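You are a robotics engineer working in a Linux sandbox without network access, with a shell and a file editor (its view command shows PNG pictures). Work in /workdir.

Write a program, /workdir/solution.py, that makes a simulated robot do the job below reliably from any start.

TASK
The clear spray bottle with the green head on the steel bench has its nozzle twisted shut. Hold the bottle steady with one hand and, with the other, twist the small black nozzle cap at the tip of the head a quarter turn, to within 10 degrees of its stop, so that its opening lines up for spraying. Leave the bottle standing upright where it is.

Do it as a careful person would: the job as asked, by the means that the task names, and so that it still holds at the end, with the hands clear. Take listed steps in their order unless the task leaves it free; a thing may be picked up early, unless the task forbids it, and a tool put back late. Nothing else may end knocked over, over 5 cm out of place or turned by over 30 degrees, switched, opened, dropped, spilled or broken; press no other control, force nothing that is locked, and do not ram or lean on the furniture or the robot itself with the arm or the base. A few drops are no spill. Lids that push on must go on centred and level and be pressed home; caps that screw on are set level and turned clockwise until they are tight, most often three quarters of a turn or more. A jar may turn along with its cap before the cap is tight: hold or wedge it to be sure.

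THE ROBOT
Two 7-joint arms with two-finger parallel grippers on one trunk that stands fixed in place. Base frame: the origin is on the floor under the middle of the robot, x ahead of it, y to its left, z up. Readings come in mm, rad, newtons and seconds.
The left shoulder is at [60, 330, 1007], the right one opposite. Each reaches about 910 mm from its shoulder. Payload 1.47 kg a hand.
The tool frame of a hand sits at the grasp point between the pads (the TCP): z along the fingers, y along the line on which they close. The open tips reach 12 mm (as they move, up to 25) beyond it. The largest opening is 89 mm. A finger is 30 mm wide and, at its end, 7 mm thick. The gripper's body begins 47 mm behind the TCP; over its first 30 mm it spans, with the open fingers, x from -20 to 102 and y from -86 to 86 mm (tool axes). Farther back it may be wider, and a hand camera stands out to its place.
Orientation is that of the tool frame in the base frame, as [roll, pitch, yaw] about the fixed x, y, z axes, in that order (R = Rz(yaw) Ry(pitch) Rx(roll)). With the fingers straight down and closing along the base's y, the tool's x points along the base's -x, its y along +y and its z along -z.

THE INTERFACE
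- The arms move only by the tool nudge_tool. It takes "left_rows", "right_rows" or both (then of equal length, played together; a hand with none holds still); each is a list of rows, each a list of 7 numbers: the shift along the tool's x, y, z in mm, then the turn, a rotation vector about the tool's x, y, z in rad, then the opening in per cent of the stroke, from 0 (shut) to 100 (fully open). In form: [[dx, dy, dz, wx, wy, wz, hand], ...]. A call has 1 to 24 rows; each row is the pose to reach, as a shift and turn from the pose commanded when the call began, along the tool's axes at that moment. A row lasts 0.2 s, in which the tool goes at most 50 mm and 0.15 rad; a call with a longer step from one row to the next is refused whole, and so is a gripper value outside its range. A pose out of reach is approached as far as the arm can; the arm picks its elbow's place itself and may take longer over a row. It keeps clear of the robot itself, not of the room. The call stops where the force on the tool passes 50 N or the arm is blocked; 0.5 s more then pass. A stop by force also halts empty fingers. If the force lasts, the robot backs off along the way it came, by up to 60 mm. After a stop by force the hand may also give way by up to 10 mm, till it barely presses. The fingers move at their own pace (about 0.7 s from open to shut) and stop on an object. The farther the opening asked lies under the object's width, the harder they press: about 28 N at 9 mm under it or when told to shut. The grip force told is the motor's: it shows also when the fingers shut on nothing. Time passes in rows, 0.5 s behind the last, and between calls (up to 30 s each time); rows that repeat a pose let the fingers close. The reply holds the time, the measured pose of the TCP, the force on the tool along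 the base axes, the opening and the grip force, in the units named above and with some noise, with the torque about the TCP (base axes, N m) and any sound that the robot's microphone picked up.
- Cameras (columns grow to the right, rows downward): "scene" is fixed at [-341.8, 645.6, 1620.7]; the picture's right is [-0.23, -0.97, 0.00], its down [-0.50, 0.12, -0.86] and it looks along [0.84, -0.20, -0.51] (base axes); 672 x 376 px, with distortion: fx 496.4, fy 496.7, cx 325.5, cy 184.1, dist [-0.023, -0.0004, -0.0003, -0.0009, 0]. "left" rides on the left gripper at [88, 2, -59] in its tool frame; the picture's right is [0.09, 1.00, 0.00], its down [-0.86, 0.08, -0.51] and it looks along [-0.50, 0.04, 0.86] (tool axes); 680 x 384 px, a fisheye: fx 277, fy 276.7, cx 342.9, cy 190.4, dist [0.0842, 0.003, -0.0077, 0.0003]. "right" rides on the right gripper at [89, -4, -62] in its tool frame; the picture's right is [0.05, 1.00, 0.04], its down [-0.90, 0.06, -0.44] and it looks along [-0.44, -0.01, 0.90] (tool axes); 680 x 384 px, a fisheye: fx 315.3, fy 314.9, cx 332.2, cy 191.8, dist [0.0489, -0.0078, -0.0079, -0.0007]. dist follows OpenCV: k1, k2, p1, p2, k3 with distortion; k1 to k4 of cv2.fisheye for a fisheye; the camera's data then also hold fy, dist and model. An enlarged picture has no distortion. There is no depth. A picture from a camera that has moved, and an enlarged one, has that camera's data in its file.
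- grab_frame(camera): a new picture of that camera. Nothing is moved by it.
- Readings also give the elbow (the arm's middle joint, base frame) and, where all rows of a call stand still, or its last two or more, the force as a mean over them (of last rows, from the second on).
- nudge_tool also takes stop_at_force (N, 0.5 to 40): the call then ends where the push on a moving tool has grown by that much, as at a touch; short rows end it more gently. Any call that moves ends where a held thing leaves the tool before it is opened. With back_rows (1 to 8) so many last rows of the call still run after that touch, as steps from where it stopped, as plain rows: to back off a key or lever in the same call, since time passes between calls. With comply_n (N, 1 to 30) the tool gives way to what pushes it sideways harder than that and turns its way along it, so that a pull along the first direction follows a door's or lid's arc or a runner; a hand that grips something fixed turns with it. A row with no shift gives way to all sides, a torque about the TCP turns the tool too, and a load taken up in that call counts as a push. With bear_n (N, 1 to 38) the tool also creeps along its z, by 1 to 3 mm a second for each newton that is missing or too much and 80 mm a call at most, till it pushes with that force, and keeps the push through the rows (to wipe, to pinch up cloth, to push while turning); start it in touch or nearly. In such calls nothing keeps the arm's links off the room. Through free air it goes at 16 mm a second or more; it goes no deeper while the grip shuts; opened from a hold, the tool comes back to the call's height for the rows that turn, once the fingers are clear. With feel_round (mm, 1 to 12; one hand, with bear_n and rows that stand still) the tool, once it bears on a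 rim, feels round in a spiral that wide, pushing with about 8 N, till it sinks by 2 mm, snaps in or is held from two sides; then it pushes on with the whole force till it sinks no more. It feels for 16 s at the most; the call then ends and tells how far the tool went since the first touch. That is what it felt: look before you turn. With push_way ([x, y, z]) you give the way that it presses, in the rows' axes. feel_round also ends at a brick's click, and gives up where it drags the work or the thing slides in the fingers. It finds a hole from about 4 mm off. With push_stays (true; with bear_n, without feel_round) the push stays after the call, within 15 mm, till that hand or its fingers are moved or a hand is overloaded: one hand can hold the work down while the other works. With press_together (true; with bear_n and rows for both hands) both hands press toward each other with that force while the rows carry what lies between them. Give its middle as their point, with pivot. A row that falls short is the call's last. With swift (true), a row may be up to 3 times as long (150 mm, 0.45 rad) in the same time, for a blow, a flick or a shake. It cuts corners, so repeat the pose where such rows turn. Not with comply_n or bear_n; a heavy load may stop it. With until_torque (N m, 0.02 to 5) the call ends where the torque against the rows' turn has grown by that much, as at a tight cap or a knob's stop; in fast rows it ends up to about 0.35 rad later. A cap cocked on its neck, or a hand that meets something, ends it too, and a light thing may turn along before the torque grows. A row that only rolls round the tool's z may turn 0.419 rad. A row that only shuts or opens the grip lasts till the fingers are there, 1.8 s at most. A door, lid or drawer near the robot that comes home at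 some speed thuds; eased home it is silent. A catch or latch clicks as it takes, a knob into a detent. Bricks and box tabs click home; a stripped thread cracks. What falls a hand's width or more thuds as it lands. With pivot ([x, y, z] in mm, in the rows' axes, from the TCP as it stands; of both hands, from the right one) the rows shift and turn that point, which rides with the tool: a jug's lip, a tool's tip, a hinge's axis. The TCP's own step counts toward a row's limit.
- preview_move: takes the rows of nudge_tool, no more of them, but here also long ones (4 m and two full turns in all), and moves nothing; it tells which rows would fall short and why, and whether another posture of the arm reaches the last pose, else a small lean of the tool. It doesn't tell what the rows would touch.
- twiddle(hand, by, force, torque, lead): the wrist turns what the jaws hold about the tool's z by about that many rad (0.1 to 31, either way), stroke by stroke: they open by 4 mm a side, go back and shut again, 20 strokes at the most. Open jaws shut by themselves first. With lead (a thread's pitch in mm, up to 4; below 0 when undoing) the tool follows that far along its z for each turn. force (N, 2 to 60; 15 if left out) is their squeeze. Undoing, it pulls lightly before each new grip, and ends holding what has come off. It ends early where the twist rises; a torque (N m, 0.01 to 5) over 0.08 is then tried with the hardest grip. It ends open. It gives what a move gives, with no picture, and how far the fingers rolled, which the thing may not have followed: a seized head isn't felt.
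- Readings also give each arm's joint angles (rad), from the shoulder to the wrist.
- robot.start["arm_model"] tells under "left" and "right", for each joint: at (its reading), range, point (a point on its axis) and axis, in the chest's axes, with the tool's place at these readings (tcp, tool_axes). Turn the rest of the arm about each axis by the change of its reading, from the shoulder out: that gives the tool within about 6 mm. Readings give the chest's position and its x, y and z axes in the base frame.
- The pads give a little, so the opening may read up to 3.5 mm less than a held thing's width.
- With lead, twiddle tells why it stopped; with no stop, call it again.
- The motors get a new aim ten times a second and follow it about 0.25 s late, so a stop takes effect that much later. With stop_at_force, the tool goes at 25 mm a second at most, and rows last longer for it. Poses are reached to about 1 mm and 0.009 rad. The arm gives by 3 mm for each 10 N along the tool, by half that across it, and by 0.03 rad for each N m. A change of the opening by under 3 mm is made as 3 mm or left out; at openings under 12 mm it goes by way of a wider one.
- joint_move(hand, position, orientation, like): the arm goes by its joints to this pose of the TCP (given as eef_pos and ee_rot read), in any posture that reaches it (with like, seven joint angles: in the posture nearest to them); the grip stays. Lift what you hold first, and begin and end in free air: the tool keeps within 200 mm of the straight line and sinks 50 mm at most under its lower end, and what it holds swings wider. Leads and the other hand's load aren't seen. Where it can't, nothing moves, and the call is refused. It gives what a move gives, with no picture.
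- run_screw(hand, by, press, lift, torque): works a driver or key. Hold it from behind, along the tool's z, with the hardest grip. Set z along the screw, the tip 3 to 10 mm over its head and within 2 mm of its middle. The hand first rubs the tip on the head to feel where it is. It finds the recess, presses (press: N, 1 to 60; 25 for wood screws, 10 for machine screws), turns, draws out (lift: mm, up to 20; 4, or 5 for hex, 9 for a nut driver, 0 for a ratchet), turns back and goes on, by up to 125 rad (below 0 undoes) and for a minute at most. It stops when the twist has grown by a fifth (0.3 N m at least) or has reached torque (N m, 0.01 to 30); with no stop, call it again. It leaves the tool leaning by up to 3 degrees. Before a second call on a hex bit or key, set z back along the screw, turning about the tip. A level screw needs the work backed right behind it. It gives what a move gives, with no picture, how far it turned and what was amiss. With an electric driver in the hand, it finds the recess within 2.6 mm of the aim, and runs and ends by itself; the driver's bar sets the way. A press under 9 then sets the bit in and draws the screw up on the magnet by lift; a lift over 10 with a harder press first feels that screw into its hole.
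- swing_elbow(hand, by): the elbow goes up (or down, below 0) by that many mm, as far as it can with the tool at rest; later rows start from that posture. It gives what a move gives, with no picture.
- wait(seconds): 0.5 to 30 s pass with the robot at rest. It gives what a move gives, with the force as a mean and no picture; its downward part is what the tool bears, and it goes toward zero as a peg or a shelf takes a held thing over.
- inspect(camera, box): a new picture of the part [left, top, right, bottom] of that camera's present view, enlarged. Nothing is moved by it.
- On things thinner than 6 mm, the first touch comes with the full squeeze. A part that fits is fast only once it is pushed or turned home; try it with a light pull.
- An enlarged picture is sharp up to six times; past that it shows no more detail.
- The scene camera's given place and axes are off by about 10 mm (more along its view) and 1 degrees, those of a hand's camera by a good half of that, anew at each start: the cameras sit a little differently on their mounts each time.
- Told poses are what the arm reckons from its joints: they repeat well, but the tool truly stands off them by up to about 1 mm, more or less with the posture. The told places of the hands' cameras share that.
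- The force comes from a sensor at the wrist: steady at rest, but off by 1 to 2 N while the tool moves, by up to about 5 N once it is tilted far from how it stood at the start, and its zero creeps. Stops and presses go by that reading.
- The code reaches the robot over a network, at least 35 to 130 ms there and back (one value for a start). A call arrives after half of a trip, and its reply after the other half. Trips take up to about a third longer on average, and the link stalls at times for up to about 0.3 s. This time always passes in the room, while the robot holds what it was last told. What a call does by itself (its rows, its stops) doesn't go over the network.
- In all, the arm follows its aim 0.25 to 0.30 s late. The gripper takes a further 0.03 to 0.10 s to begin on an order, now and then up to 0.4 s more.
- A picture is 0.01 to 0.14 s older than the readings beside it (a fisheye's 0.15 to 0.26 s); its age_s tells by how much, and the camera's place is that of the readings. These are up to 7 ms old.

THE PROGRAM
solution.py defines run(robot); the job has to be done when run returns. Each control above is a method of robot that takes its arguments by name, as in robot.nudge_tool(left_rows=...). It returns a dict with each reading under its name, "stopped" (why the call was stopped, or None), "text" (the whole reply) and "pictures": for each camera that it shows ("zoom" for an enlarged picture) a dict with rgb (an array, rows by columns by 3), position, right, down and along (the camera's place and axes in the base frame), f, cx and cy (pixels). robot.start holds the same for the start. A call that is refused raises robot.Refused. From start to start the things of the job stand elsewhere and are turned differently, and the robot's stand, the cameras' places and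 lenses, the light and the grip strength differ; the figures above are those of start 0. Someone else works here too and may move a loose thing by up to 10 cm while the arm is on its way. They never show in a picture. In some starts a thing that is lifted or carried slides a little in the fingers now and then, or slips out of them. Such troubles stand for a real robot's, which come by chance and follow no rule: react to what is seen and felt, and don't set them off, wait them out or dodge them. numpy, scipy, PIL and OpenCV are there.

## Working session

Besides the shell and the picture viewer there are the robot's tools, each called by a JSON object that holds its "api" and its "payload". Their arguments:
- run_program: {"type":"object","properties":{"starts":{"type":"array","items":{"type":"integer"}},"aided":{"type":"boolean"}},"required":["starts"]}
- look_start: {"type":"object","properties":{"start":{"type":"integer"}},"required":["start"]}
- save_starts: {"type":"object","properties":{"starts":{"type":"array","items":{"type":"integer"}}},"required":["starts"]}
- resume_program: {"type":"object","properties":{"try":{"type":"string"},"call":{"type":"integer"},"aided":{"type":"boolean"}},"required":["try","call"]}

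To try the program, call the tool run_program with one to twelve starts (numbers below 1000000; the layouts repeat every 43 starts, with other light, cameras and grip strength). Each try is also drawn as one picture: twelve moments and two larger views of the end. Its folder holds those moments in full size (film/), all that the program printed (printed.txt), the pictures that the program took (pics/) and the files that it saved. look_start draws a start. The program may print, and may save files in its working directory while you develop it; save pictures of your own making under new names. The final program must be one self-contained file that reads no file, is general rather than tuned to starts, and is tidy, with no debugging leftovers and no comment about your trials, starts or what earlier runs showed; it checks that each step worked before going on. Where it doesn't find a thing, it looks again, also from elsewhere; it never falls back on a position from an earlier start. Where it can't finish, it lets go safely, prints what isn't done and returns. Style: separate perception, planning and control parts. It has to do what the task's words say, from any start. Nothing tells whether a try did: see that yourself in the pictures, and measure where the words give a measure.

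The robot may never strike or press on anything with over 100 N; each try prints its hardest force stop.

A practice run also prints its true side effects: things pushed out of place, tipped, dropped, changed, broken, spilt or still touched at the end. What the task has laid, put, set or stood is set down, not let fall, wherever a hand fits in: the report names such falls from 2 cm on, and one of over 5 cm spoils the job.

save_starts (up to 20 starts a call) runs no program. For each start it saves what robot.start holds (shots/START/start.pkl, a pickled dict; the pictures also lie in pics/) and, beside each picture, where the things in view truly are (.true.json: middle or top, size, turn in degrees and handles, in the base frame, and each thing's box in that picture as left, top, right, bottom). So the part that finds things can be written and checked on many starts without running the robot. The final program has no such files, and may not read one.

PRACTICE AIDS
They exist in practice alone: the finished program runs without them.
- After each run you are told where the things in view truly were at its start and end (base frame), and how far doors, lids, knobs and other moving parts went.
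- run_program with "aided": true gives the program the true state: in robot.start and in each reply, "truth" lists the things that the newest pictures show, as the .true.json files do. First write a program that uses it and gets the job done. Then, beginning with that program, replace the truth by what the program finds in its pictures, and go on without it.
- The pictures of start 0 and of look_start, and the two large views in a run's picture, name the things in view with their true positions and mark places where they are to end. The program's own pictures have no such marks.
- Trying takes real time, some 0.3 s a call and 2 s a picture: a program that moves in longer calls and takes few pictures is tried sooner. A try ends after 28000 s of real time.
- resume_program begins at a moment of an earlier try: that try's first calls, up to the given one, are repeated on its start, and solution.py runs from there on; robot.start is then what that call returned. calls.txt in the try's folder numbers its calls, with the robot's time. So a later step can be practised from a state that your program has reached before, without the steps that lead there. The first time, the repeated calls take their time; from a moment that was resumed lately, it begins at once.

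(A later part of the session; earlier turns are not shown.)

```bash
cd /workdir; ls runs; cat runs/013_start33/printed.txt; cat runs/013_start33/dbg.txt | cut -c1-260
```

```text
002_start1
005_start1
005_start30
005_start37
005_start9
006_start33
007_start33
008_start33
009_start12
009_start38
010_start14
011_start14
012_start12
012_start33
013_start12
013_start33
Trying again: the cap did not come to its stop after a quarter turn.
Trying again: the cap did not come to its stop after a quarter turn.
Not done: the cap did not come to its stop after a quarter turn; {'the nozzle is not twisted open'}
> survey
> travel
   follow left t 2.4 [363.2, 122.6, 1333.9] F [-0.2, -0.3, 0.2] Fo [-0.3, 0.2, 0.0] tw 0.00 op 88.8 0.1  err 1.0 0.004
   follow left t 4.5 [415.0, 170.4, 1312.3] F [-0.3, -1.2, 0.1] Fo [-0.3, -0.1, 0.1] tw 0.00 op 88.8 0.0  err 1.2 0.003
   follow left t 6.6 [435.6, 272.4, 1321.0] F [-1.0, -1.6, 0.5] Fo [-0.2, -0.2, 0.4] tw -0.01 op 88.8 0.0  err 0.4 0.004
  TRAVEL left cost 0.08 [ 0.36 -0.7  -0.51  2.12  0.98  1.2  -2.23] dev 0.01
> travel
   follow right t 10.0 [358.0, -125.9, 1326.5] F [-0.3, -0.1, 0.6] Fo [-1.1, -1.5, 0.5] tw -0.00 op 88.8 0.1  err 1.0 0.005
   follow right t 12.0 [389.1, -153.9, 1323.3] F [-0.5, -0.3, -0.5] Fo [-0.4, -1.4, 0.4] tw 0.01 op 88.8 0.1  err 0.7 0.006
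   follow right t 14.1 [425.3, -258.6, 1317.7] F [-1.2, -0.3, -0.1] Fo [-0.7, -1.7, 0.3] tw 0.00 op 88.8 0.0  err 0.4 0.007
  TRAVEL right cost 0.08 [ 0.33 -0.64 -0.51  2.09  1.02  1.34 -2.2 ] dev 0.01
   view 0 left d458 share 0.98 hd 161.3
   locate n1 [ 701.06    7.78 1229.28] cap [ 652.75   24.08 1229.31] hd 161.4 lean 0.0 s 1.030 misfit 0.4
   view 1 right d436 share 0.97 hd 160.8
   locate n2 [ 729.17  -18.4  1213.92] cap [ 676.87   -0.23 1214.23] hd 160.8 lean 0.3 s 1.118 misfit 4.9
> travel
   follow left t 18.5 [451.0, 226.4, 1320.8] F [-0.9, -1.5, 0.1] Fo [-1.0, -0.2, 0.0] tw -0.00 op 88.8 0.0  err 0.7 0.006
   follow left t 19.8 [459.1, 185.6, 1376.1] F [-0.6, -1.3, 0.2] Fo [-0.9, -0.3, -0.3] tw 0.00 op 88.8 0.1  err 0.7 0.003
   follow left t 21.3 [459.5, 151.0, 1409.2] F [-1.0, -1.1, 0.2] Fo [-1.1, -0.4, -0.2] tw -0.00 op 88.8 0.1  err 0.5 0.003
  TRAVEL left cost 0.06 [ 0.46 -0.45 -0.21  1.64  0.56  1.14 -2.5 ] dev 0.01
   view 2 left d425 share 0.89 hd 161.9
   locate n3 [ 727.56  -20.76 1212.25] cap [ 675.34   -2.75 1212.56] hd 161.0 lean 0.4 s 1.116 misfit 6.1
> travel
   follow right t 25.4 [411.1, -164.6, 1312.6] F [-1.1, -1.3, -0.3] Fo [-0.5, -1.5, 0.3] tw -0.00 op 88.8 0.2  err 0.6 0.008
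   follow right t 27.6 [453.1, -219.9, 1357.5] F [-0.9, -0.9, -0.5] Fo [-0.7, -1.3, 0.2] tw -0.01 op 88.8 0.0  err 0.9 0.006
   follow right t 29.0 [451.9, -154.7, 1393.2] F [-1.1, -0.7, 0.4] Fo [-0.8, -1.1, 0.4] tw -0.00 op 88.8 0.0  err 1.3 0.004
  TRAVEL right cost 0.05 [ 0.39 -0.44 -0.16  1.62  0.51  1.23 -2.36] dev 0.02
   view 3 right d406 share 1.00 hd 159.7
   locate n4 [ 733.3   -23.84 1210.59] cap [ 680.62   -5.77 1210.74] hd 161.1 lean 0.2 s 1.125 misfit 8.9
  HOLDS 3.7s [('right', np.float64(1.2), 'dip 28 turn 0'), ('left', np.float64(1.94), 'dip 4 turn 0')]
  HOLDS 4.7s [('right', np.float64(1.2), 'dip 28 turn 0'), ('left', np.float64(1.94), 'dip 4 turn 0')]
> take_hold
> travel
   view 4 left d424 share 0.89 hd 161.9
   locate n5 [ 734.06  -23.93 1210.52] cap [ 681.06   -5.81 1210.68] hd 161.1 lean 0.3 s 1.131 misfit 6.6
   follow right t 44.0 [408.7, -154.2, 1454.7] F [-0.9, 0.7, 0.2] Fo [-0.3, -1.2, 0.1] tw 0.00 op 88.8 0.0  err 0.6 0.002
   swing_elbow right t 45.1 [408.9, -153.9, 1454.7] F [-0.7, 0.5, 0.6] Fo [-0.4, -1.1, 0.1] tw -0.00 op 88.8 0.0  
   view 5 left d425 share 0.89 hd 161.9
   locate n6 [ 734.55  -23.97 1210.46] cap [ 681.36   -5.82 1210.62] hd 161.2 lean 0.3 s 1.135 misfit 6.6
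   follow right t 50.8 [521.8, -82.5, 1288.9] F [-0.8, 0.1, 0.6] Fo [-0.6, -0.8, 0.2] tw -0.00 op 88.8 0.1  err 0.8 0.008
   view 6 left d424 share 0.89 hd 161.9
   locate n7 [ 734.84  -23.98 1210.43] cap [ 681.56   -5.81 1210.59] hd 161.2 lean 0.4 s 1.137 misfit 6.7
   follow right t 54.8 [558.8, -74.1, 1225.3] F [-0.8, -0.3, 0.4] Fo [-0.6, -1.4, 0.1] tw -0.01 op 88.8 0.1  err 1.1 0.009
   view 7 left d424 share 0.89 hd 161.9
   locate n8 [ 735.01  -23.98 1210.42] cap [ 681.67   -5.81 1210.58] hd 161.2 lean 0.4 s 1.138 misfit 6.8
   follow right t 57.9 [565.5, -68.0, 1210.8] F [-0.6, -0.1, 0.6] Fo [-0.9, -1.3, 0.1] tw -0.01 op 88.8 0.0  err 1.0 0.005
   view 8 left d424 share 0.89 hd 161.9
   locate n9 [ 735.11  -23.98 1210.41] cap [ 681.74   -5.8  1210.56] hd 161.2 lean 0.4 s 1.139 misfit 6.9
   follow right t 66.6 [640.6, -94.7, 1128.5] F [-0.7, -0.3, 0.2] Fo [-0.8, -1.3, 0.3] tw -0.01 op 88.8 0.0  err 0.2 0.004
   swing_elbow right t 67.7 [640.5, -94.3, 1128.8] F [-0.9, -0.3, 0.2] Fo [-0.6, -1.3, 0.1] tw -0.01 op 88.8 0.0  
  TRAVEL right cost 1.20 [-1.32 -0.66  1.35  2.    1.75  0.83  1.74] dev 0.02
   view 9 left d423 share 0.91 hd 161.8
   locate n10 [ 735.15  -23.98 1210.42] cap [ 681.78   -5.8  1210.57] hd 161.2 lean 0.4 s 1.139 misfit 7.2
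   follow right t 70.9 [672.9, -71.2, 1098.9] F [-1.1, -0.7, 0.0] Fo [-0.7, -1.3, 0.3] tw -0.01 op 88.8 0.1  err 1.2 0.003
   view 10 left d424 share 0.93 hd 161.9
   locate n11 [ 735.17  -23.96 1210.45] cap [ 681.8    -5.81 1210.57] hd 161.2 lean 0.4 s 1.139 misfit 7.7
   follow right t 76.7 [724.9, -29.9, 1064.4] F [-1.2, -0.6, 0.0] Fo [-0.6, -1.1, 0.1] tw -0.01 op 88.8 0.0  err 0.4 0.005
   view 11 left d424 share 0.93 hd 161.9
   locate n12 [ 735.18  -23.95 1210.47] cap [ 681.81   -5.81 1210.59] hd 161.2 lean 0.4 s 1.139 misfit 8.1
   grip right t 80.2 [724.8, -30.0, 1064.5] F [-1.1, -0.5, -0.1] Fo [-0.6, -1.0, 0.1] tw -0.01 op 62.0 0.1  
   grip right t 81.6 [724.6, -29.7, 1064.7] F [-1.3, -0.3, -0.1] Fo [-0.6, -1.1, 0.1] tw -0.01 op 51.9 0.4  
   grip right t 83.5 [724.7, -29.9, 1065.2] F [-1.5, -0.4, 0.0] Fo [-0.7, -1.1, 0.1] tw -0.02 op 44.8 9.5  
   grip right t 85.1 [724.6, -29.9, 1065.3] F [-1.4, -0.3, -0.1] Fo [-0.7, -1.1, 0.1] tw -0.01 op 43.3 17.1  
> carry
   view 12 left d418 share 0.94 hd 160.4
   locate n1 [ 741.92  -29.17 1215.12] cap [ 688.8   -10.32 1215.15] hd 160.5 lean 0.1 s 1.139 misfit 0.2
> twist_cap
> grip_cap
> travel
   follow left t 89.3 [519.5, 100.3, 1396.2] F [-0.7, -1.2, 0.2] Fo [-1.6, -0.3, 0.0] tw 0.00 op 88.8 0.1  err 0.4 0.003
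   follow left t 91.2 [583.4, 35.4, 1334.9] F [-0.9, -1.5, -0.2] Fo [-1.7, -0.4, 0.2] tw -0.01 op 88.8 0.1  err 0.4 0.007
   follow left t 93.7 [612.5, 16.2, 1216.2] F [-1.5, -1.5, 0.6] Fo [-1.8, -0.6, -0.1] tw -0.01 op 88.8 0.1  err 1.1 0.005
  TRAVEL left cost 0.36 [-1.31 -0.3   1.81  2.16  0.29 -0.63  0.06] dev 0.01
   grip left t 95.3 [612.8, 16.7, 1216.1] F [-1.6, -1.9, 0.4] Fo [-1.6, -0.5, -0.1] tw -0.02 op 32.3 0.0  
   follow left t 96.1 [612.7, 16.7, 1214.9] F [-1.2, -1.8, 0.6] Fo [-1.6, -0.5, -0.2] tw -0.00 op 32.3 0.0  err 0.3 0.002
   view 13 left d184 share 0.89 hd 160.1
   locate n2 [ 729.63  -26.21 1214.26] cap [ 676.73   -6.85 1214.25] hd 159.9 lean 0.0 s 1.138 misfit 4.4
   follow left t 99.9 [626.3, 11.0, 1215.6] F [-1.1, -1.5, 0.5] Fo [-1.6, -0.7, 0.1] tw -0.01 op 32.3 0.0  err 0.9 0.002
   view 14 left d173 share 0.98 hd 160.3
   locate n3 [ 732.54  -27.45 1212.37] cap [ 679.62   -8.27 1213.24] hd 160.1 lean 0.9 s 1.137 misfit 7.3
   follow left t 103.8 [641.9, 6.4, 1215.4] F [-1.6, -1.8, 0.7] Fo [-2.1, -0.6, 0.1] tw -0.02 op 32.3 0.1  err 1.1 0.004
   view 15 left d160 share 0.84 hd 160.9
   locate n4 [ 732.59  -27.4  1212.53] cap [ 679.76   -8.3  1213.43] hd 160.1 lean 0.9 s 1.135 misfit 9.5
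   follow left t 106.5 [640.6, 5.6, 1214.2] F [-1.1, -1.6, 0.4] Fo [-1.9, -0.6, 0.2] tw -0.01 op 32.3 0.1  err 0.8 0.003
   follow left t 108.5 [660.1, -1.0, 1213.9] F [-1.4, -2.1, -0.2] Fo [-1.8, -0.6, 0.0] tw -0.01 op 32.3 0.0  err 0.3 0.002
   grip left t 110.1 [660.2, -0.9, 1213.6] F [-1.3, -1.8, -0.1] Fo [-1.7, -0.6, 0.2] tw 0.07 op 16.8 27.6  
   roll left t 115.5 [660.2, -0.8, 1213.9] F [-2.3, -1.7, 0.7] Fo [-0.4, -0.2, 0.0] tw -0.02 op 16.8 27.8  
   roll left t 118.5 [659.8, -1.0, 1213.9] F [-1.5, -1.4, 0.3] Fo [-0.8, -0.4, 0.2] tw 0.00 op 16.8 28.0  
   roll left t 122.0 [660.0, -1.1, 1213.9] F [-1.5, -1.6, 0.8] Fo [-1.4, -0.3, 0.4] tw 0.01 op 16.8 28.1 stopped in row 14 (left hand): the torque grew by the amount asked; the commanded pose is now the measured one 
   roll left t 123.1 [659.7, -1.6, 1214.1] F [-1.7, -1.6, 0.1] Fo [-0.9, 0.1, 0.8] tw -0.00 op 16.8 28.0 stopped in row 3 (left hand): the torque grew by the amount asked; the commanded pose is now the measured one 
   roll left t 124.3 [659.5, -2.0, 1214.0] F [-1.3, -1.7, 0.1] Fo [-1.2, -0.3, 1.0] tw -0.03 op 16.8 27.7 stopped in row 3 (left hand): the torque grew by the amount asked; the commanded pose is now the measured one 
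   roll left t 125.3 [659.3, -2.2, 1214.1] F [-1.4, -1.8, 0.2] Fo [-1.1, -0.3, 1.0] tw -0.06 op 16.8 27.9 stopped in row 3 (left hand): the torque grew by the amount asked; the commanded pose is now the measured one 
   roll left t 126.3 [659.1, -2.5, 1214.1] F [-1.3, -1.5, 0.1] Fo [-1.0, -0.5, 1.1] tw -0.06 op 16.8 28.2 stopped in row 3 (left hand): the torque grew by the amount asked; the commanded pose is now the measured one 
   roll left t 127.3 [658.9, -2.7, 1214.1] F [-1.2, -1.4, 0.2] Fo [-1.3, -0.4, 1.5] tw -0.05 op 16.8 27.7 stopped in row 3 (left hand): the torque grew by the amount asked; the commanded pose is now the measured one 
   roll left t 128.3 [658.7, -3.2, 1214.2] F [-1.5, -1.2, 0.1] Fo [-1.0, -0.6, 1.3] tw -0.06 op 16.8 28.3 stopped in row 3 (left hand): the torque grew by the amount asked; the commanded pose is now the measured one 
   roll left t 129.3 [658.3, -3.7, 1214.3] F [-1.9, -1.6, 0.1] Fo [-0.4, -0.1, 1.0] tw -0.02 op 16.8 27.4 stopped in row 3 (left hand): the torque grew by the amount asked; the commanded pose is now the measured one 
Trying again: the cap did not come to its stop after a quarter turn.
> let_go
   grip left t 130.7 [658.4, -3.7, 1214.3] F [-1.7, -1.5, 0.1] Fo [-0.9, -0.1, 0.8] tw -0.01 op 28.4 0.1  
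   grip left t 131.9 [658.4, -3.7, 1214.3] F [-1.6, -1.5, 0.1] Fo [-1.1, -0.1, 0.9] tw -0.00 op 31.6 0.0  
   follow left t 133.2 [621.0, 10.8, 1214.2] F [-1.1, -1.2, 0.2] Fo [-0.7, -0.3, 0.7] tw 0.00 op 31.6 0.1  err 1.1 0.001
> twist_cap
> grip_cap
> travel
   follow left t 135.2 [611.9, 35.2, 1214.1] F [-1.3, -1.3, 0.1] Fo [-0.5, -0.3, 0.7] tw -0.01 op 31.6 0.0  err 0.5 0.002
   follow left t 136.3 [613.1, 41.8, 1218.3] F [-1.3, -1.4, 0.3] Fo [-0.8, -0.5, 0.4] tw -0.00 op 31.6 0.1  err 0.9 0.005
   follow left t 137.5 [604.0, 19.2, 1214.5] F [-1.4, -1.6, 0.2] Fo [-1.1, -0.4, 0.3] tw -0.01 op 31.6 0.1  err 0.3 0.008
  TRAVEL left cost 0.31 [-1.17 -0.45  1.54  2.21  0.04 -0.61  0.41] dev 0.01
   grip left t 138.7 [603.8, 18.9, 1214.6] F [-1.4, -1.6, 0.1] Fo [-0.9, -0.5, 0.6] tw -0.01 op 31.6 0.1  
   follow left t 139.6 [603.7, 18.8, 1214.7] F [-1.2, -1.7, -0.1] Fo [-1.0, -0.6, 0.4] tw -0.01 op 31.6 0.1  err 0.4 0.005
   view 16 left d190 share 0.97 hd 160.3
   locate n5 [ 733.35  -28.32 1212.21] cap [ 679.96   -9.47 1213.33] hd 160.6 lean 1.1 s 1.144 misfit 99.3
   locate n1 [ 730.16  -25.37 1211.01] cap [ 677.24   -6.51 1211.06] hd 160.4 lean 0.1 s 1.135 misfit 0.3
   follow left t 143.5 [617.5, 13.2, 1214.7] F [-1.7, -1.8, 0.1] Fo [-0.8, -0.3, 0.1] tw -0.01 op 31.6 0.2  err 1.0 0.011
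   view 17 left d179 share 0.98 hd 160.5
   locate n2 [ 728.28  -28.43 1212.53] cap [ 675.51   -9.49 1213.41] hd 160.3 lean 0.9 s 1.133 misfit 3.6
   follow left t 147.6 [631.5, 9.4, 1214.4] F [-1.2, -1.8, 0.4] Fo [-1.0, -0.4, 0.2] tw -0.01 op 31.6 0.0  err 0.6 0.006
   view 18 left d167 share 0.85 hd 159.6
   locate n3 [ 727.49  -28.12 1212.88] cap [ 674.99   -9.31 1213.59] hd 160.3 lean 0.8 s 1.127 misfit 8.2
   follow left t 150.2 [637.3, 4.2, 1214.0] F [-1.4, -1.7, 0.3] Fo [-1.1, -0.5, 0.3] tw -0.02 op 31.6 0.1  err 0.9 0.004
   follow left t 151.8 [655.0, -2.4, 1214.0] F [-1.4, -1.5, 0.1] Fo [-1.1, -0.3, 0.2] tw -0.01 op 31.6 0.1  err 0.4 0.005
   grip left t 153.2 [655.2, -2.2, 1213.9] F [-1.7, -1.3, 0.2] Fo [-0.9, -0.4, 0.2] tw 0.00 op 16.8 28.5  
   roll left t 154.3 [654.6, -2.9, 1213.9] F [-1.6, -1.5, 0.7] Fo [-0.7, 0.2, 0.5] tw -0.05 op 16.8 27.7 stopped in row 3 (left hand): the torque grew by the amount asked; the commanded pose is now the measured one 
   roll left t 155.2 [654.4, -3.8, 1214.3] F [-1.7, -1.5, 0.2] Fo [-0.4, 0.2, 0.3] tw -0.01 op 16.8 27.6 stopped in row 2 (left hand): the torque grew by the amount asked; the commanded pose is now the measured one 
   roll left t 156.2 [653.6, -4.6, 1214.3] F [-1.4, -1.3, 0.3] Fo [-0.7, 0.0, 0.9] tw -0.06 op 16.8 28.2 stopped in row 2 (left hand): the torque grew by the amount asked; the commanded pose is now the measured one 
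   roll left t 157.1 [653.8, -5.4, 1214.0] F [-1.3, -1.8, 0.6] Fo [-0.5, -0.1, 0.6] tw -0.04 op 16.8 28.0 stopped in row 2 (left hand): the torque grew by the amount asked; the commanded pose is now the measured one 
   roll left t 158.1 [653.7, -6.1, 1214.2] F [-2.5, -1.5, 0.5] Fo [-1.0, 0.0, 1.1] tw -0.03 op 16.8 28.1 stopped in row 2 (left hand): the torque grew by the amount asked; the commanded pose is now the measured one 
   roll left t 159.0 [653.2, -6.9, 1214.5] F [-1.9, -2.1, 0.4] Fo [-1.5, 0.0, 0.9] tw -0.06 op 16.8 27.8 stopped in row 2 (left hand): the torque grew by the amount asked; the commanded pose is now the measured one 
   roll left t 159.9 [653.5, -7.1, 1214.6] F [-1.8, -1.3, 0.8] Fo [-0.9, 0.0, 1.5] tw -0.05 op 16.8 28.2 stopped in row 2 (left hand): the torque grew by the amount asked; the commanded pose is now the measured one 
   roll left t 160.9 [651.8, -8.7, 1214.6] F [-1.7, -2.3, 0.0] Fo [-0.6, 0.2, 1.5] tw -0.07 op 16.8 27.8 stopped in row 2 (left hand): the torque grew by the amount asked; the commanded pose is now the measured one 
   roll left t 161.8 [652.2, -8.6, 1214.7] F [-1.8, -1.5, 0.5] Fo [-0.4, 0.3, 1.2] tw -0.08 op 16.8 28.5 stopped in row 2 (left hand): the torque grew by the amount asked; the commanded pose is now the measured one 
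   roll left t 162.8 [651.1, -9.8, 1214.6] F [-1.6, -2.2, 0.3] Fo [-0.5, 0.5, 1.6] tw -0.06 op 16.8 28.2 stopped in row 2 (left hand): the torque grew by the amount asked; the commanded pose is now the measured one 
Trying again: the cap did not come to its stop after a quarter turn.
> let_go
   grip left t 164.2 [651.1, -9.9, 1214.7] F [-1.3, -1.7, 0.2] Fo [-0.8, 0.0, 1.3] tw -0.01 op 28.4 0.1  
   grip left t 165.4 [651.1, -9.9, 1214.7] F [-1.4, -1.7, 0.3] Fo [-0.9, 0.0, 1.1] tw -0.01 op 31.6 0.0  
   follow left t 166.7 [613.9, 4.4, 1215.2] F [-1.4, -1.5, 0.3] Fo [-0.6, -0.2, 0.9] tw -0.00 op 31.6 0.2  err 0.4 0.002
> twist_cap
> grip_cap
> travel
   follow left t 169.8 [604.4, 12.7, 1240.8] F [-1.6, -1.7, 0.3] Fo [-0.5, -0.1, 0.9] tw -0.01 op 31.6 0.1  err 0.7 0.006
   follow left t 171.3 [608.5, 31.0, 1229.3] F [-1.7, -1.6, 0.2] Fo [-1.1, -0.3, 0.8] tw -0.02 op 31.6 0.1  err 0.8 0.009
   follow left t 173.2 [598.6, 18.1, 1214.8] F [-1.7, -2.0, 0.2] Fo [-1.1, -0.3, 0.4] tw -0.01 op 31.6 0.0  err 0.3 0.002
  TRAVEL left cost 0.30 [-1.13 -0.49  1.49  2.23 -0.01 -0.6   0.49] dev 0.03
   grip left t 174.4 [598.6, 17.9, 1215.0] F [-1.7, -1.8, 0.1] Fo [-1.1, -0.2, 0.1] tw -0.01 op 31.6 0.1  
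   follow left t 175.3 [598.7, 18.0, 1214.0] F [-1.5, -1.6, -0.1] Fo [-1.1, -0.2, 0.2] tw -0.00 op 31.6 0.0  err 0.6 0.005
   view 19 left d194 share 1.00 hd 159.8
   locate n4 [ 721.26  -27.1  1209.36] cap [ 662.14   -4.55 1211.87] hd 159.1 lean 2.3 s 1.279 misfit 1800.3
   locate n1 [ 724.38  -37.01 1212.26] cap [ 672.08  -17.62 1212.25] hd 159.7 lean 0.4 s 1.127 misfit 1.9
   follow left t 179.2 [613.3, 12.9, 1215.0] F [-1.6, -1.5, 0.3] Fo [-1.1, -0.5, 0.0] tw -0.02 op 31.6 0.0  err 0.7 0.007
   view 20 left d184 share 0.98 hd 159.7
   locate n2 [ 723.16  -39.05 1212.71] cap [ 670.87  -19.75 1213.67] hd 159.7 lean 1.4 s 1.126 misfit 7.2
   follow left t 183.1 [627.2, 8.7, 1214.2] F [-1.4, -1.5, -0.1] Fo [-1.1, -0.6, -0.2] tw -0.01 op 31.6 0.0  err 0.8 0.006
   view 21 left d169 share 0.83 hd 157.4
   locate n3 [ 720.92  -38.05 1213.43] cap [ 668.95  -18.89 1213.85] hd 159.8 lean 1.0 s 1.119 misfit 20.6
   follow left t 185.9 [630.7, -5.2, 1214.9] F [-0.8, -1.7, 0.3] Fo [-1.0, -0.5, -0.4] tw -0.00 op 31.6 0.1  err 0.9 0.006
   follow left t 187.6 [649.4, -11.1, 1213.5] F [-1.2, -1.5, 0.1] Fo [-1.1, -0.6, -0.2] tw -0.01 op 31.6 0.1  err 0.8 0.004
   grip left t 189.2 [649.4, -11.1, 1214.5] F [-1.4, -1.4, 2.9] Fo [-1.6, -0.9, -0.9] tw -0.01 op 16.8 27.3  
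   roll left t 190.5 [648.0, -12.4, 1214.4] F [-2.1, -1.7, 1.4] Fo [0.0, 0.3, 0.2] tw -0.02 op 16.8 27.9 stopped in row 4 (left hand): the torque grew by the amount asked; the commanded pose is now the measured one 
   roll left t 191.5 [647.6, -12.8, 1214.4] F [-1.6, -1.9, 0.5] Fo [-1.6, 0.1, 1.0] tw -0.08 op 16.8 28.0 stopped in row 3 (left hand): the torque grew by the amount asked; the commanded pose is now the measured one 
   roll left t 192.4 [647.9, -13.4, 1214.3] F [-1.7, -1.8, 1.1] Fo [-0.8, 0.2, 0.7] tw -0.02 op 16.8 28.3 stopped in row 2 (left hand): the torque grew by the amount asked; the commanded pose is now the measured one 
   roll left t 193.4 [646.0, -15.5, 1214.2] F [-1.7, -2.0, 0.3] Fo [-0.8, 0.1, 1.0] tw -0.08 op 16.8 27.6 stopped in row 2 (left hand): the torque grew by the amount asked; the commanded pose is now the measured one 
   roll left t 194.3 [646.1, -16.0, 1214.2] F [-2.0, -1.5, 0.9] Fo [-0.6, -0.2, 1.4] tw -0.06 op 16.8 28.1 stopped in row 2 (left hand): the torque grew by the amount asked; the commanded pose is now the measured one 
   roll left t 195.2 [646.3, -16.6, 1214.5] F [-1.6, -1.5, 0.8] Fo [-1.4, -0.1, 0.9] tw 0.01 op 16.8 28.2 stopped in row 2 (left hand): the torque grew by the amount asked; the commanded pose is now the measured one 
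   roll left t 196.2 [644.9, -18.0, 1214.3] F [-2.1, -1.3, 0.2] Fo [-0.5, 0.0, 0.5] tw -0.04 op 16.8 28.2 stopped in row 2 (left hand): the torque grew by the amount asked; the commanded pose is now the measured one 
   roll left t 197.1 [645.0, -18.4, 1214.4] F [-2.2, -1.5, 0.8] Fo [-0.5, 0.0, 1.1] tw -0.00 op 16.8 27.5 stopped in row 2 (left hand): the torque grew by the amount asked; the commanded pose is now the measured one 
   roll left t 198.1 [644.9, -19.4, 1214.3] F [-1.6, -1.6, 0.6] Fo [-0.4, -0.1, 0.9] tw -0.02 op 16.8 27.6 stopped in row 2 (left hand): the torque grew by the amount asked; the commanded pose is now the measured one 
   roll left t 199.0 [644.2, -20.2, 1214.3] F [-1.8, -1.7, 0.6] Fo [-0.7, 0.3, 1.1] tw -0.03 op 16.8 27.7 stopped in row 2 (left hand): the torque grew by the amount asked; the commanded pose is now the measured one 
> let_go
   grip left t 200.4 [644.2, -20.3, 1214.3] F [-1.7, -1.4, 0.5] Fo [-0.9, -0.1, 0.7] tw -0.01 op 28.8 0.1  
   grip left t 202.1 [644.2, -20.3, 1214.3] F [-1.6, -1.4, 0.3] Fo [-0.8, -0.1, 0.8] tw -0.01 op 31.6 0.1  
   follow left t 203.4 [607.2, -6.0, 1214.5] F [-1.6, -1.6, 0.2] Fo [-0.9, -0.3, 0.8] tw -0.00 op 31.6 0.1  err 0.4 0.002
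> travel
   follow left t 206.3 [580.5, 22.6, 1222.5] F [-1.5, -1.3, 0.3] Fo [-0.8, -0.3, 0.2] tw 0.00 op 31.6 0.1  err 1.0 0.003
   follow left t 207.9 [496.8, 72.1, 1286.8] F [-1.6, -1.3, -0.1] Fo [-1.0, -0.6, 0.3] tw -0.01 op 31.6 0.0  err 1.0 0.005
   follow left t 209.6 [407.0, 130.3, 1326.6] F [-1.6, -1.7, 0.5] Fo [-1.0, -0.7, -0.4] tw -0.00 op 31.6 0.1  err 1.0 0.002
  TRAVEL left cost 0.23 [ 0.23 -0.93  0.22  2.62 -0.07 -0.14  0.29] dev 0.01
   grip left t 212.2 [407.3, 130.0, 1327.0] F [-1.6, -1.4, 0.2] Fo [-0.9, -0.6, -0.1] tw -0.01 op 88.8 0.0  
> carry
> let_go
   grip right t 213.6 [723.9, -32.8, 1069.0] F [-1.3, -0.6, 0.5] Fo [-1.6, -1.4, 0.1] tw 0.01 op 55.6 0.0  
   grip right t 215.2 [723.9, -32.8, 1069.0] F [-1.0, -0.9, 0.4] Fo [-1.6, -1.4, 0.2] tw -0.00 op 88.8 0.0  
   follow right t 217.3 [640.3, -94.5, 1128.7] F [-1.4, -0.7, 0.2] Fo [-1.6, -1.3, 0.0] tw -0.01 op 88.8 0.1  err 0.4 0.003
Not done: the cap did not come to its stop after a quarter turn; {'the nozzle is not twisted open'}
```

```bash
cd /workdir/dev; cat mk.sh; cat p_head.py; cat p_ctl.py; cat p_dbg.py
```

```text
#!/bin/bash
cd /workdir/dev; cat p_head.py p_perc.py p_eyes.py p_plan.py p_ctl.py > clean.py
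if [ "$1" = clean ]; then cp clean.py ../solution.py; else cat clean.py p_dbg.py > ../solution.py; fi
python3 -c "import runpy;runpy.run_path('/workdir/solution.py')"
"""Twist the nozzle cap of a spray bottle open while the other hand holds the bottle.

Lengths are in mm and angles in rad, in the robot's base frame unless told otherwise.
A pose is a 4 x 4 matrix.
"""
from dataclasses import dataclass, replace
from itertools import product

import cv2
import numpy as np
from scipy.ndimage import gaussian_filter1d
from scipy.optimize import least_squares
from scipy.spatial.distance import cdist
from scipy.spatial.transform import Rotation, Slerp

DEG = np.pi / 180
UP = np.array([0.0, 0.0, 1.0])
HANDS = ("left", "right")
CAMERAS = HANDS + ("scene",)
OTHER = {"left": "right", "right": "left"}
SIDE = {"left": 1, "right": -1}


class Trouble(Exception):
    """A step did not work."""


# ---------------------------------------------------------------------------------------------
# Geometry
# ---------------------------------------------------------------------------------------------

def unit(vectors):
    return vectors / np.linalg.norm(vectors, axis=-1, keepdims=True)


def rotation(vector):
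    return Rotation.from_rotvec(vector).as_matrix()


def turn_vector(axes):
    return Rotation.from_matrix(axes).as_rotvec()


def pose_of(position, axes):
    pose = np.tile(np.eye(4), np.shape(axes)[:-2] + (1, 1))
    pose[..., :3, :3], pose[..., :3, 3] = axes, position
    return pose


def tool_pose(reading, hand):
    return pose_of(reading[f"{hand}_eef_pos"], Rotation.from_euler("xyz", reading[f"{hand}_ee_rot"]).as_matrix())


def pointing(position, heading, dip, roll):
    """The pose whose z has this heading and dip; at roll 0 its x (a hand's camera) is on top."""
    ahead = np.array([[0.0, 0.0, 1.0], [0.0, -1.0, 0.0], [1.0, 0.0, 0.0]])
    return pose_of(position, rotation(heading * UP) @ rotation([0, dip, 0]) @ ahead @ rotation(roll * UP))


def advanced(pose, distance=0.0, roll=0.0):
    """The pose moved along, and rolled about, its own z."""
    return pose @ pose_of(distance * UP, rotation(roll * UP))


def apart(first, second):
    """The distance and the angle between two poses."""
    step = np.linalg.inv(first) @ second
    return np.linalg.norm(step[:3, 3]), np.linalg.norm(turn_vector(step[:3, :3]))


def interpolate(poses, knots, at):
    """Poses on the straight ways between the given ones, which lie at the knots."""
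    poses = np.asarray(poses)
    positions = np.column_stack([np.interp(at, knots, poses[:, i, 3]) for i in range(3)])
    return pose_of(positions, Slerp(knots, Rotation.from_matrix(poses[:, :3, :3]))(at).as_matrix())


# ---------------------------------------------------------------------------------------------
# Control
# ---------------------------------------------------------------------------------------------

STROKE = 88.8
ROW_SHIFT, ROW_TURN, MOST_ROWS = 40.0, 0.1, 24
CAP_OPENING = 32.0
SEARCH_SPOTS = [(650, 0, 1130), (500, 750, 1130), (500, -750, 1130), (800, 200, 1100), (600, -250, 1100)]


def paced(poses, pace):
    """The way through these poses, cut into rows of even length."""
    efforts = [max(np.array(apart(*pair)) / [ROW_SHIFT, ROW_TURN]) / pace + 1e-6 for pair in zip(poses, poses[1:])]
    knots = np.r_[0, np.cumsum(efforts)]
    return interpolate(poses, knots, np.linspace(0, knots[-1], int(knots[-1]) + 2)[1:])


class Hands:
    """Moves the hands, and keeps the newest readings."""

    def __init__(self, robot):
        self.robot, self.reading = robot, robot.start
        self.grips = dict.fromkeys(HANDS, 100.0)

    def pose(self, hand):
        return tool_pose(self.reading, hand)

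    def postures(self):
        return {hand: np.array(self.reading[f"{hand}_joint angles"]) for hand in HANDS}

    def opening(self, hand):
        return self.reading[f"{hand}_opening"]

    def squeeze(self, hand):
        return self.reading[f"{hand}_gripper_force"]

    def twist(self, hand):
        """The torque about the tool's z."""
        return self.pose(hand)[:3, 2] @ self.reading[f"{hand}_wrist_torque"]

    def settle(self):
        self.reading = self.robot.wait(seconds=0.5)

    def rows(self, hand, steps):
        return {f"{hand}_rows": [[*map(float, step), self.grips[hand]] for step in steps]}

    def follow(self, hand, poses, pace=1.0, **limits):
        poses = paced([self.pose(hand), *poses], pace)
        for first in range(0, len(poses), MOST_ROWS):
            part = poses[first:first + MOST_ROWS]
            steps = np.linalg.inv(self.pose(hand)) @ part
            rows = self.rows(hand, np.hstack([steps[:, :3, 3], turn_vector(steps[:, :3, :3])]))
            if "fall short" in self.robot.preview_move(**rows)["text"]:
                raise Trouble(f"the {hand} hand cannot go the planned way")
            self.reading = self.robot.nudge_tool(**rows, **limits)
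            distance, angle = apart(self.pose(hand), part[-1])
            if self.reading["stopped"] or distance > 12 or angle > 0.08:
                raise Trouble(f"the {hand} hand was held up ({self.reading['stopped'] or 'it fell short'})")

    def swing_elbow(self, hand, height):
        self.reading = self.robot.swing_elbow(hand=hand, by=float(height - self.reading[f"{hand}_elbow"][2]))
        if self.reading["stopped"]:
            raise Trouble(f"the {hand} elbow was held up ({self.reading['stopped']})")

    def grip(self, hand, opening):
        self.grips[hand] = float(np.clip(100 * opening / STROKE, 0, 100))
        self.reading = self.robot.nudge_tool(**self.rows(hand, np.zeros((3, 6))))

    def roll(self, hand, angle, step, torque):
        """Rolls about the tool's z by at most this angle, till the torque against it has grown by so much."""
        steps = np.zeros((min(MOST_ROWS, int(np.ceil(angle / step))), 6))
        steps[:, 5] = step * np.arange(1, len(steps) + 1)
        self.reading = self.robot.nudge_tool(**self.rows(hand, steps), until_torque=torque)


class Job:
    def __init__(self, robot):
        self.eyes, self.hands = Eyes(robot), Hands(robot)
        self.arms = {hand: Arm(robot.start, hand) for hand in HANDS}
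        self.troubles = (Trouble, robot.Refused)
        self.bottle, self.sightings, self.misfit = None, [], 0.0
        self.exits = {hand: [] for hand in HANDS}
        self.undone = {"the nozzle is not twisted open"}

    def planner(self):
        return Planner(self.arms, self.hands.postures(), self.bottle)

    # Finding the bottle

    def look(self, camera, anywhere=False):
        """Adds what this camera shows to the knowledge of the bottle; tells whether it shows the head."""
        sighting = self.eyes.sight(camera, None if anywhere else self.bottle)
        if sighting is None:
            return False
        size = (self.bottle.scale, 0.02) if self.sized else ()
        bottle, misfit = locate(self.sightings + [sighting], *size)
        if self.sightings and misfit > self.misfit + 40:
            self.sightings = []
            bottle, misfit = locate([sighting], *size)
        self.sightings.append(sighting)
        self.bottle, self.misfit = bottle, misfit
        return True

    sized = False

    def aim_camera(self, hand, bottle):
        """Points the hand's camera at the head from a new angle, if it can."""
        planner, mount = self.planner().with_bottle(bottle), self.eyes.mounts[hand]
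        before = self.hands.pose(hand) @ mount
        poses = [pose for pose in viewpoints(hand, mount, bottle.point(0, 0, 0), planner.balls[OTHER[hand]])
                 if abs(turn_vector((np.linalg.inv(before) @ pose @ mount)[:3, :3])[2]) > 45 * DEG]
        for route in planner.through(hand, [[pose] for pose in poses], variety=6)[:1]:
            self.travel(route)
            self.hands.settle()

    def search(self):
        for spot in SEARCH_SPOTS:
            for hand in HANDS:
                self.aim_camera(hand, Bottle(pose_of(spot, np.eye(3)), 1.0))
            for camera in CAMERAS:
                if self.look(camera, anywhere=True):
                    for other in set(HANDS) - {camera}:
                        self.look(other)
                    return
        raise Trouble("the spray bottle is nowhere to be seen")

    def survey(self):
        """Measures the bottle's place from several viewpoints, till four pictures agree on it."""
        seen = self.bottle is not None
        for _ in range(5):
            if not seen:
                self.search()
            seen = False
            for hand in HANDS:
                self.aim_camera(hand, self.bottle)
                seen |= self.look(hand)
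            if len(self.sightings) >= 4 and seen:
                self.sized = True
                return
        raise Trouble("the pictures do not agree on the bottle's place")

    def confirm_place(self, planned, hand):
        """Makes sure that the bottle still stands where this hand is heading."""
        self.hands.settle()
        if not any(self.look(camera) for camera in (OTHER[hand], hand, "scene")):
            raise Trouble("the bottle is out of sight")
        distance, angle = apart(planned.head, self.bottle.head)
        if distance > 8 or angle > 5 * DEG:
            raise Trouble("the bottle has moved")

    # Moving about

    def travel(self, route, watch=None):
        """Goes to the beginning of the route's course; calls watch each time the bottle is much nearer."""
        for poses, elbow_height in route.stretches:
            rings = np.digitize(self.bottle.distances(poses[:, :3, 3]), (170, 230)) if watch else [0]
            for part in np.split(poses, np.flatnonzero(np.diff(rings) < 0) + 1):
                if watch:
                    watch()
                self.hands.follow(route.hand, part)
            if elbow_height is not None:
                self.hands.swing_elbow(route.hand, elbow_height)

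    def let_go(self, hand, opening=STROKE):
        """Opens the hand and backs it out the way it came in."""
        if self.exits[hand]:
            self.hands.grip(hand, self.hands.opening(hand) + 12)
            self.hands.grip(hand, opening)
            self.hands.follow(hand, self.exits[hand], pace=0.5)
            self.exits[hand] = []

    def retry(self, step, recover, tries):
        for remaining in reversed(range(tries)):
            try:
                return step()
            except self.troubles as trouble:
                if not remaining:
                    raise
                print(f"Trying again: {trouble}.")
                recover()

    # Holding the bottle

    def take_hold(self, routes):
        """Grips the bottle's body by the first of the routes, and gives that route."""
        if not routes:
            raise Trouble("no hand can get to the bottle")
        route, planned = routes[0], self.bottle
        hand, (far, near, grasp, _) = route.hand, route.course
        self.travel(route, watch=lambda: self.confirm_place(planned, hand))
        self.confirm_place(planned, hand)
        self.exits[hand] = [far]
        self.hands.follow(hand, [near], pace=0.6)
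        self.confirm_place(planned, hand)
        self.exits[hand] = [near, far]
        self.hands.follow(hand, [grasp], pace=0.4, stop_at_force=5)
        self.confirm_place(planned, hand)
        width = BODY_THICKNESS * self.bottle.scale
        for extra in (16, 6, -4, -8, -12):
            if self.hands.squeeze(hand) < 12:
                self.hands.grip(hand, width + extra)
        self.check_hold(hand)
        return route

    def check_hold(self, hand):
        if self.hands.squeeze(hand) < 6 or abs(self.hands.opening(hand) - BODY_THICKNESS * self.bottle.scale) > 8:
            raise Trouble("the bottle does not sit in the grip")

    def carry(self, hand, origin, aim):
        """Slides the held bottle over the bench, from one pose of the hand to another."""
        self.sightings = []
        if not np.allclose(origin, aim, atol=1e-3):
            self.hands.follow(hand, [aim], pace=0.35)
            self.bottle = replace(self.bottle, head=aim @ np.linalg.inv(origin) @ self.bottle.head)
            self.check_hold(hand)

    def start_over(self):
        for hand in HANDS:
            self.let_go(hand)
        self.survey()

    def move_bottle(self, place_for):
        """Takes the bottle to the place that place_for gives and leaves it there; gives where it stood."""
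        route = self.retry(lambda: self.take_hold(self.planner().moves(place_for())), self.start_over, 4)
        before, (far, near, grasp, placed) = self.bottle, route.course
        self.carry(route.hand, grasp, placed)
        self.exits[route.hand] = [placed @ np.linalg.inv(grasp) @ pose for pose in (near, far)]
        self.start_over()
        return before

    # Twisting the cap

    def grip_cap(self, hand):
        routes = self.planner().through(hand, twist_courses(self.bottle))
        if not routes:
            raise Trouble(f"the {hand} hand cannot get to the cap")
        course, planned = routes[0].course, self.bottle
        self.travel(routes[0])
        self.hands.grip(hand, CAP_OPENING)
        seen = 0
        for pose in course[:3]:
            self.hands.follow(hand, [pose])
            self.hands.settle()
            seen += self.look(hand)
        if min(seen, len(self.sightings)) < 2:
            raise Trouble("the cap is not seen clearly")
        grasp = cap_pose(self.bottle) @ np.linalg.inv(cap_pose(planned)) @ course[3]
        self.hands.follow(hand, [advanced(grasp, -20)], pace=0.4)
        self.exits[hand] = [advanced(grasp, -40)]
        self.hands.follow(hand, [grasp], pace=0.1, stop_at_force=4)
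        self.hands.grip(hand, 0)
        if abs(self.hands.opening(hand) - CAP_WIDTH * self.bottle.scale) > 2.5:
            raise Trouble("the fingers are not on the cap")

    def twist_cap(self, hand):
        self.grip_cap(hand)
        begin, idle, turned = self.hands.pose(hand), self.hands.twist(hand), 0.0
        for _ in range(10):
            if turned < 78 * DEG:
                self.hands.roll(hand, 82 * DEG - turned, step=0.04, torque=0.25)
            else:
                self.hands.roll(hand, 14 * DEG, step=0.012, torque=0.15)
            turned = turn_vector(begin[:3, :3].T @ self.hands.pose(hand)[:3, :3])[2]
            self.exits[hand] = [advanced(self.hands.pose(hand), -40)]
            resistance = idle - self.hands.twist(hand)
            if turned > 85 * DEG and resistance > 0.2:
                return
            if turned > 102 * DEG or resistance > 0.7:
                break
        raise Trouble("the cap did not come to its stop after a quarter turn")

    # The whole job

    def open_nozzle(self):
        route = self.retry(lambda: self.take_hold(self.planner().holds()), self.start_over, 5)
        holder, twister, (_, _, grasp, turned) = route.hand, OTHER[route.hand], route.course
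        self.carry(holder, grasp, turned)
        self.look(twister)
        try:
            self.retry(lambda: self.twist_cap(twister), lambda: self.let_go(twister, CAP_OPENING), 3)
            self.undone.clear()
        finally:
            self.let_go(twister, CAP_OPENING)
            self.aim_camera(twister, self.bottle)
            self.hands.grip(twister, STROKE)
            self.carry(holder, turned, grasp)
            self.let_go(holder)
        return holder

    def do(self):
        self.survey()
        home = None
        if not self.planner().holds():
            home = self.move_bottle(lambda: self.planner().workplace(
                clear_ways([self.eyes.frame(hand) for hand in HANDS], self.bottle)))
        holder = self.open_nozzle()
        self.confirm_place(self.bottle, holder)
        if home:
            self.survey()
            self.move_bottle(lambda: home)


def run(robot):
    job = Job(robot)
    try:
        job.do()
    except job.troubles as trouble:
        print(f"Not done: {trouble}; {job.undone}")


# DEBUG
import pickle, time
np.set_printoptions(precision=2, suppress=True, linewidth=220)
import builtins
_f = open('dbg.txt', 'w')
def print(*a):
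    builtins.print(*a, file=_f, flush=True)
    if str(a[0])[:1].isupper(): builtins.print(*a)
LOG = {'views': [], 'frames': []}
_find_head = find_head
def find_head(view, expected):
    r = _find_head(view, expected)
    LOG['views'].append(dict(cam=view.camera, view={k: (cv2.imencode('.png', v)[1] if k == 'rgb' else v) for k, v in view.__dict__.items() if k != 'lens'}, exp=expected and (expected.head, expected.scale), fit=r and r.fit, tag=LOG.get('tag')))
    print('   view', len(LOG['views']) - 1, view.camera, 'd%.0f' % np.linalg.norm(r.fit[:3] - view.eye) if r else 'NONE', r and 'share %.2f hd %.1f' % ((np.abs(r.outline.misses(r.fit)) < .6).sum() / r.outline.expected, r.fit[3] / DEG))
    return r
_locate = locate
def locate(*a):
    b, m = _locate(*a)
    print('   locate n%d' % len(a[0]), b.head[:3, 3], 'cap', b.point(49.5, 0, 0), 'hd %.1f lean %.1f s %.3f misfit %.1f' % (b.heading / DEG, b.lean / DEG, b.scale, m))
    return b, m
def _wrap(cls, name, after):
    f = getattr(cls, name)
    def g(self, *a, **k):
        t = time.process_time()
        if cls is Job: LOG['tag'] = name; print('>', name)
        r = f(self, *a, **k); after(self, a, r, time.process_time() - t); return r
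    setattr(cls, name, g)
def _st(name):
    def after(self, a, r, dt):
        h = a[0]; R = self.reading
        print('  ', name, h, 't', R['time_s'], R[h + '_eef_pos'], 'F', R[h + '_contact_force'], 'Fo', R[OTHER[h] + '_contact_force'], 'tw %.2f' % self.twist(h), 'op', R[h + '_opening'], R[h + '_gripper_force'], R['stopped'] or '', 'err %.1f %.3f' % apart(self.pose(h), a[1][-1]) if name == 'follow' else '')
    return after
for n in ('follow', 'grip', 'roll', 'swing_elbow'): _wrap(Hands, n, _st(n))
_wrap(Job, 'travel', lambda s, a, r, dt: print('  TRAVEL', a[0].hand, 'cost %.2f' % a[0].cost, s.hands.postures()[a[0].hand], 'dev %.2f' % np.abs(s.hands.postures()[a[0].hand] - a[0].posture).max()))
for n in ('survey', 'take_hold', 'grip_cap', 'twist_cap', 'carry', 'let_go'): _wrap(Job, n, lambda *a: None)
_wrap(Planner, 'holds', lambda s, a, r, dt: print('  HOLDS %.1fs' % dt, [(x.hand, round(x.cost, 2), 'dip %.0f turn %.0f' % (np.arcsin(-x.course[0][2, 2]) / DEG, apart(*x.course[2:])[1] / DEG)) for x in r[:2]]))
_wrap(Planner, 'workplace', lambda s, a, r, dt: print('  WORKPLACE %.1fs' % dt, r.head[:3, 3], r.heading / DEG))
_run = run
def run(robot):
    try: _run(robot)
    finally: pickle.dump(LOG, open('log.pkl', 'wb'))
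```

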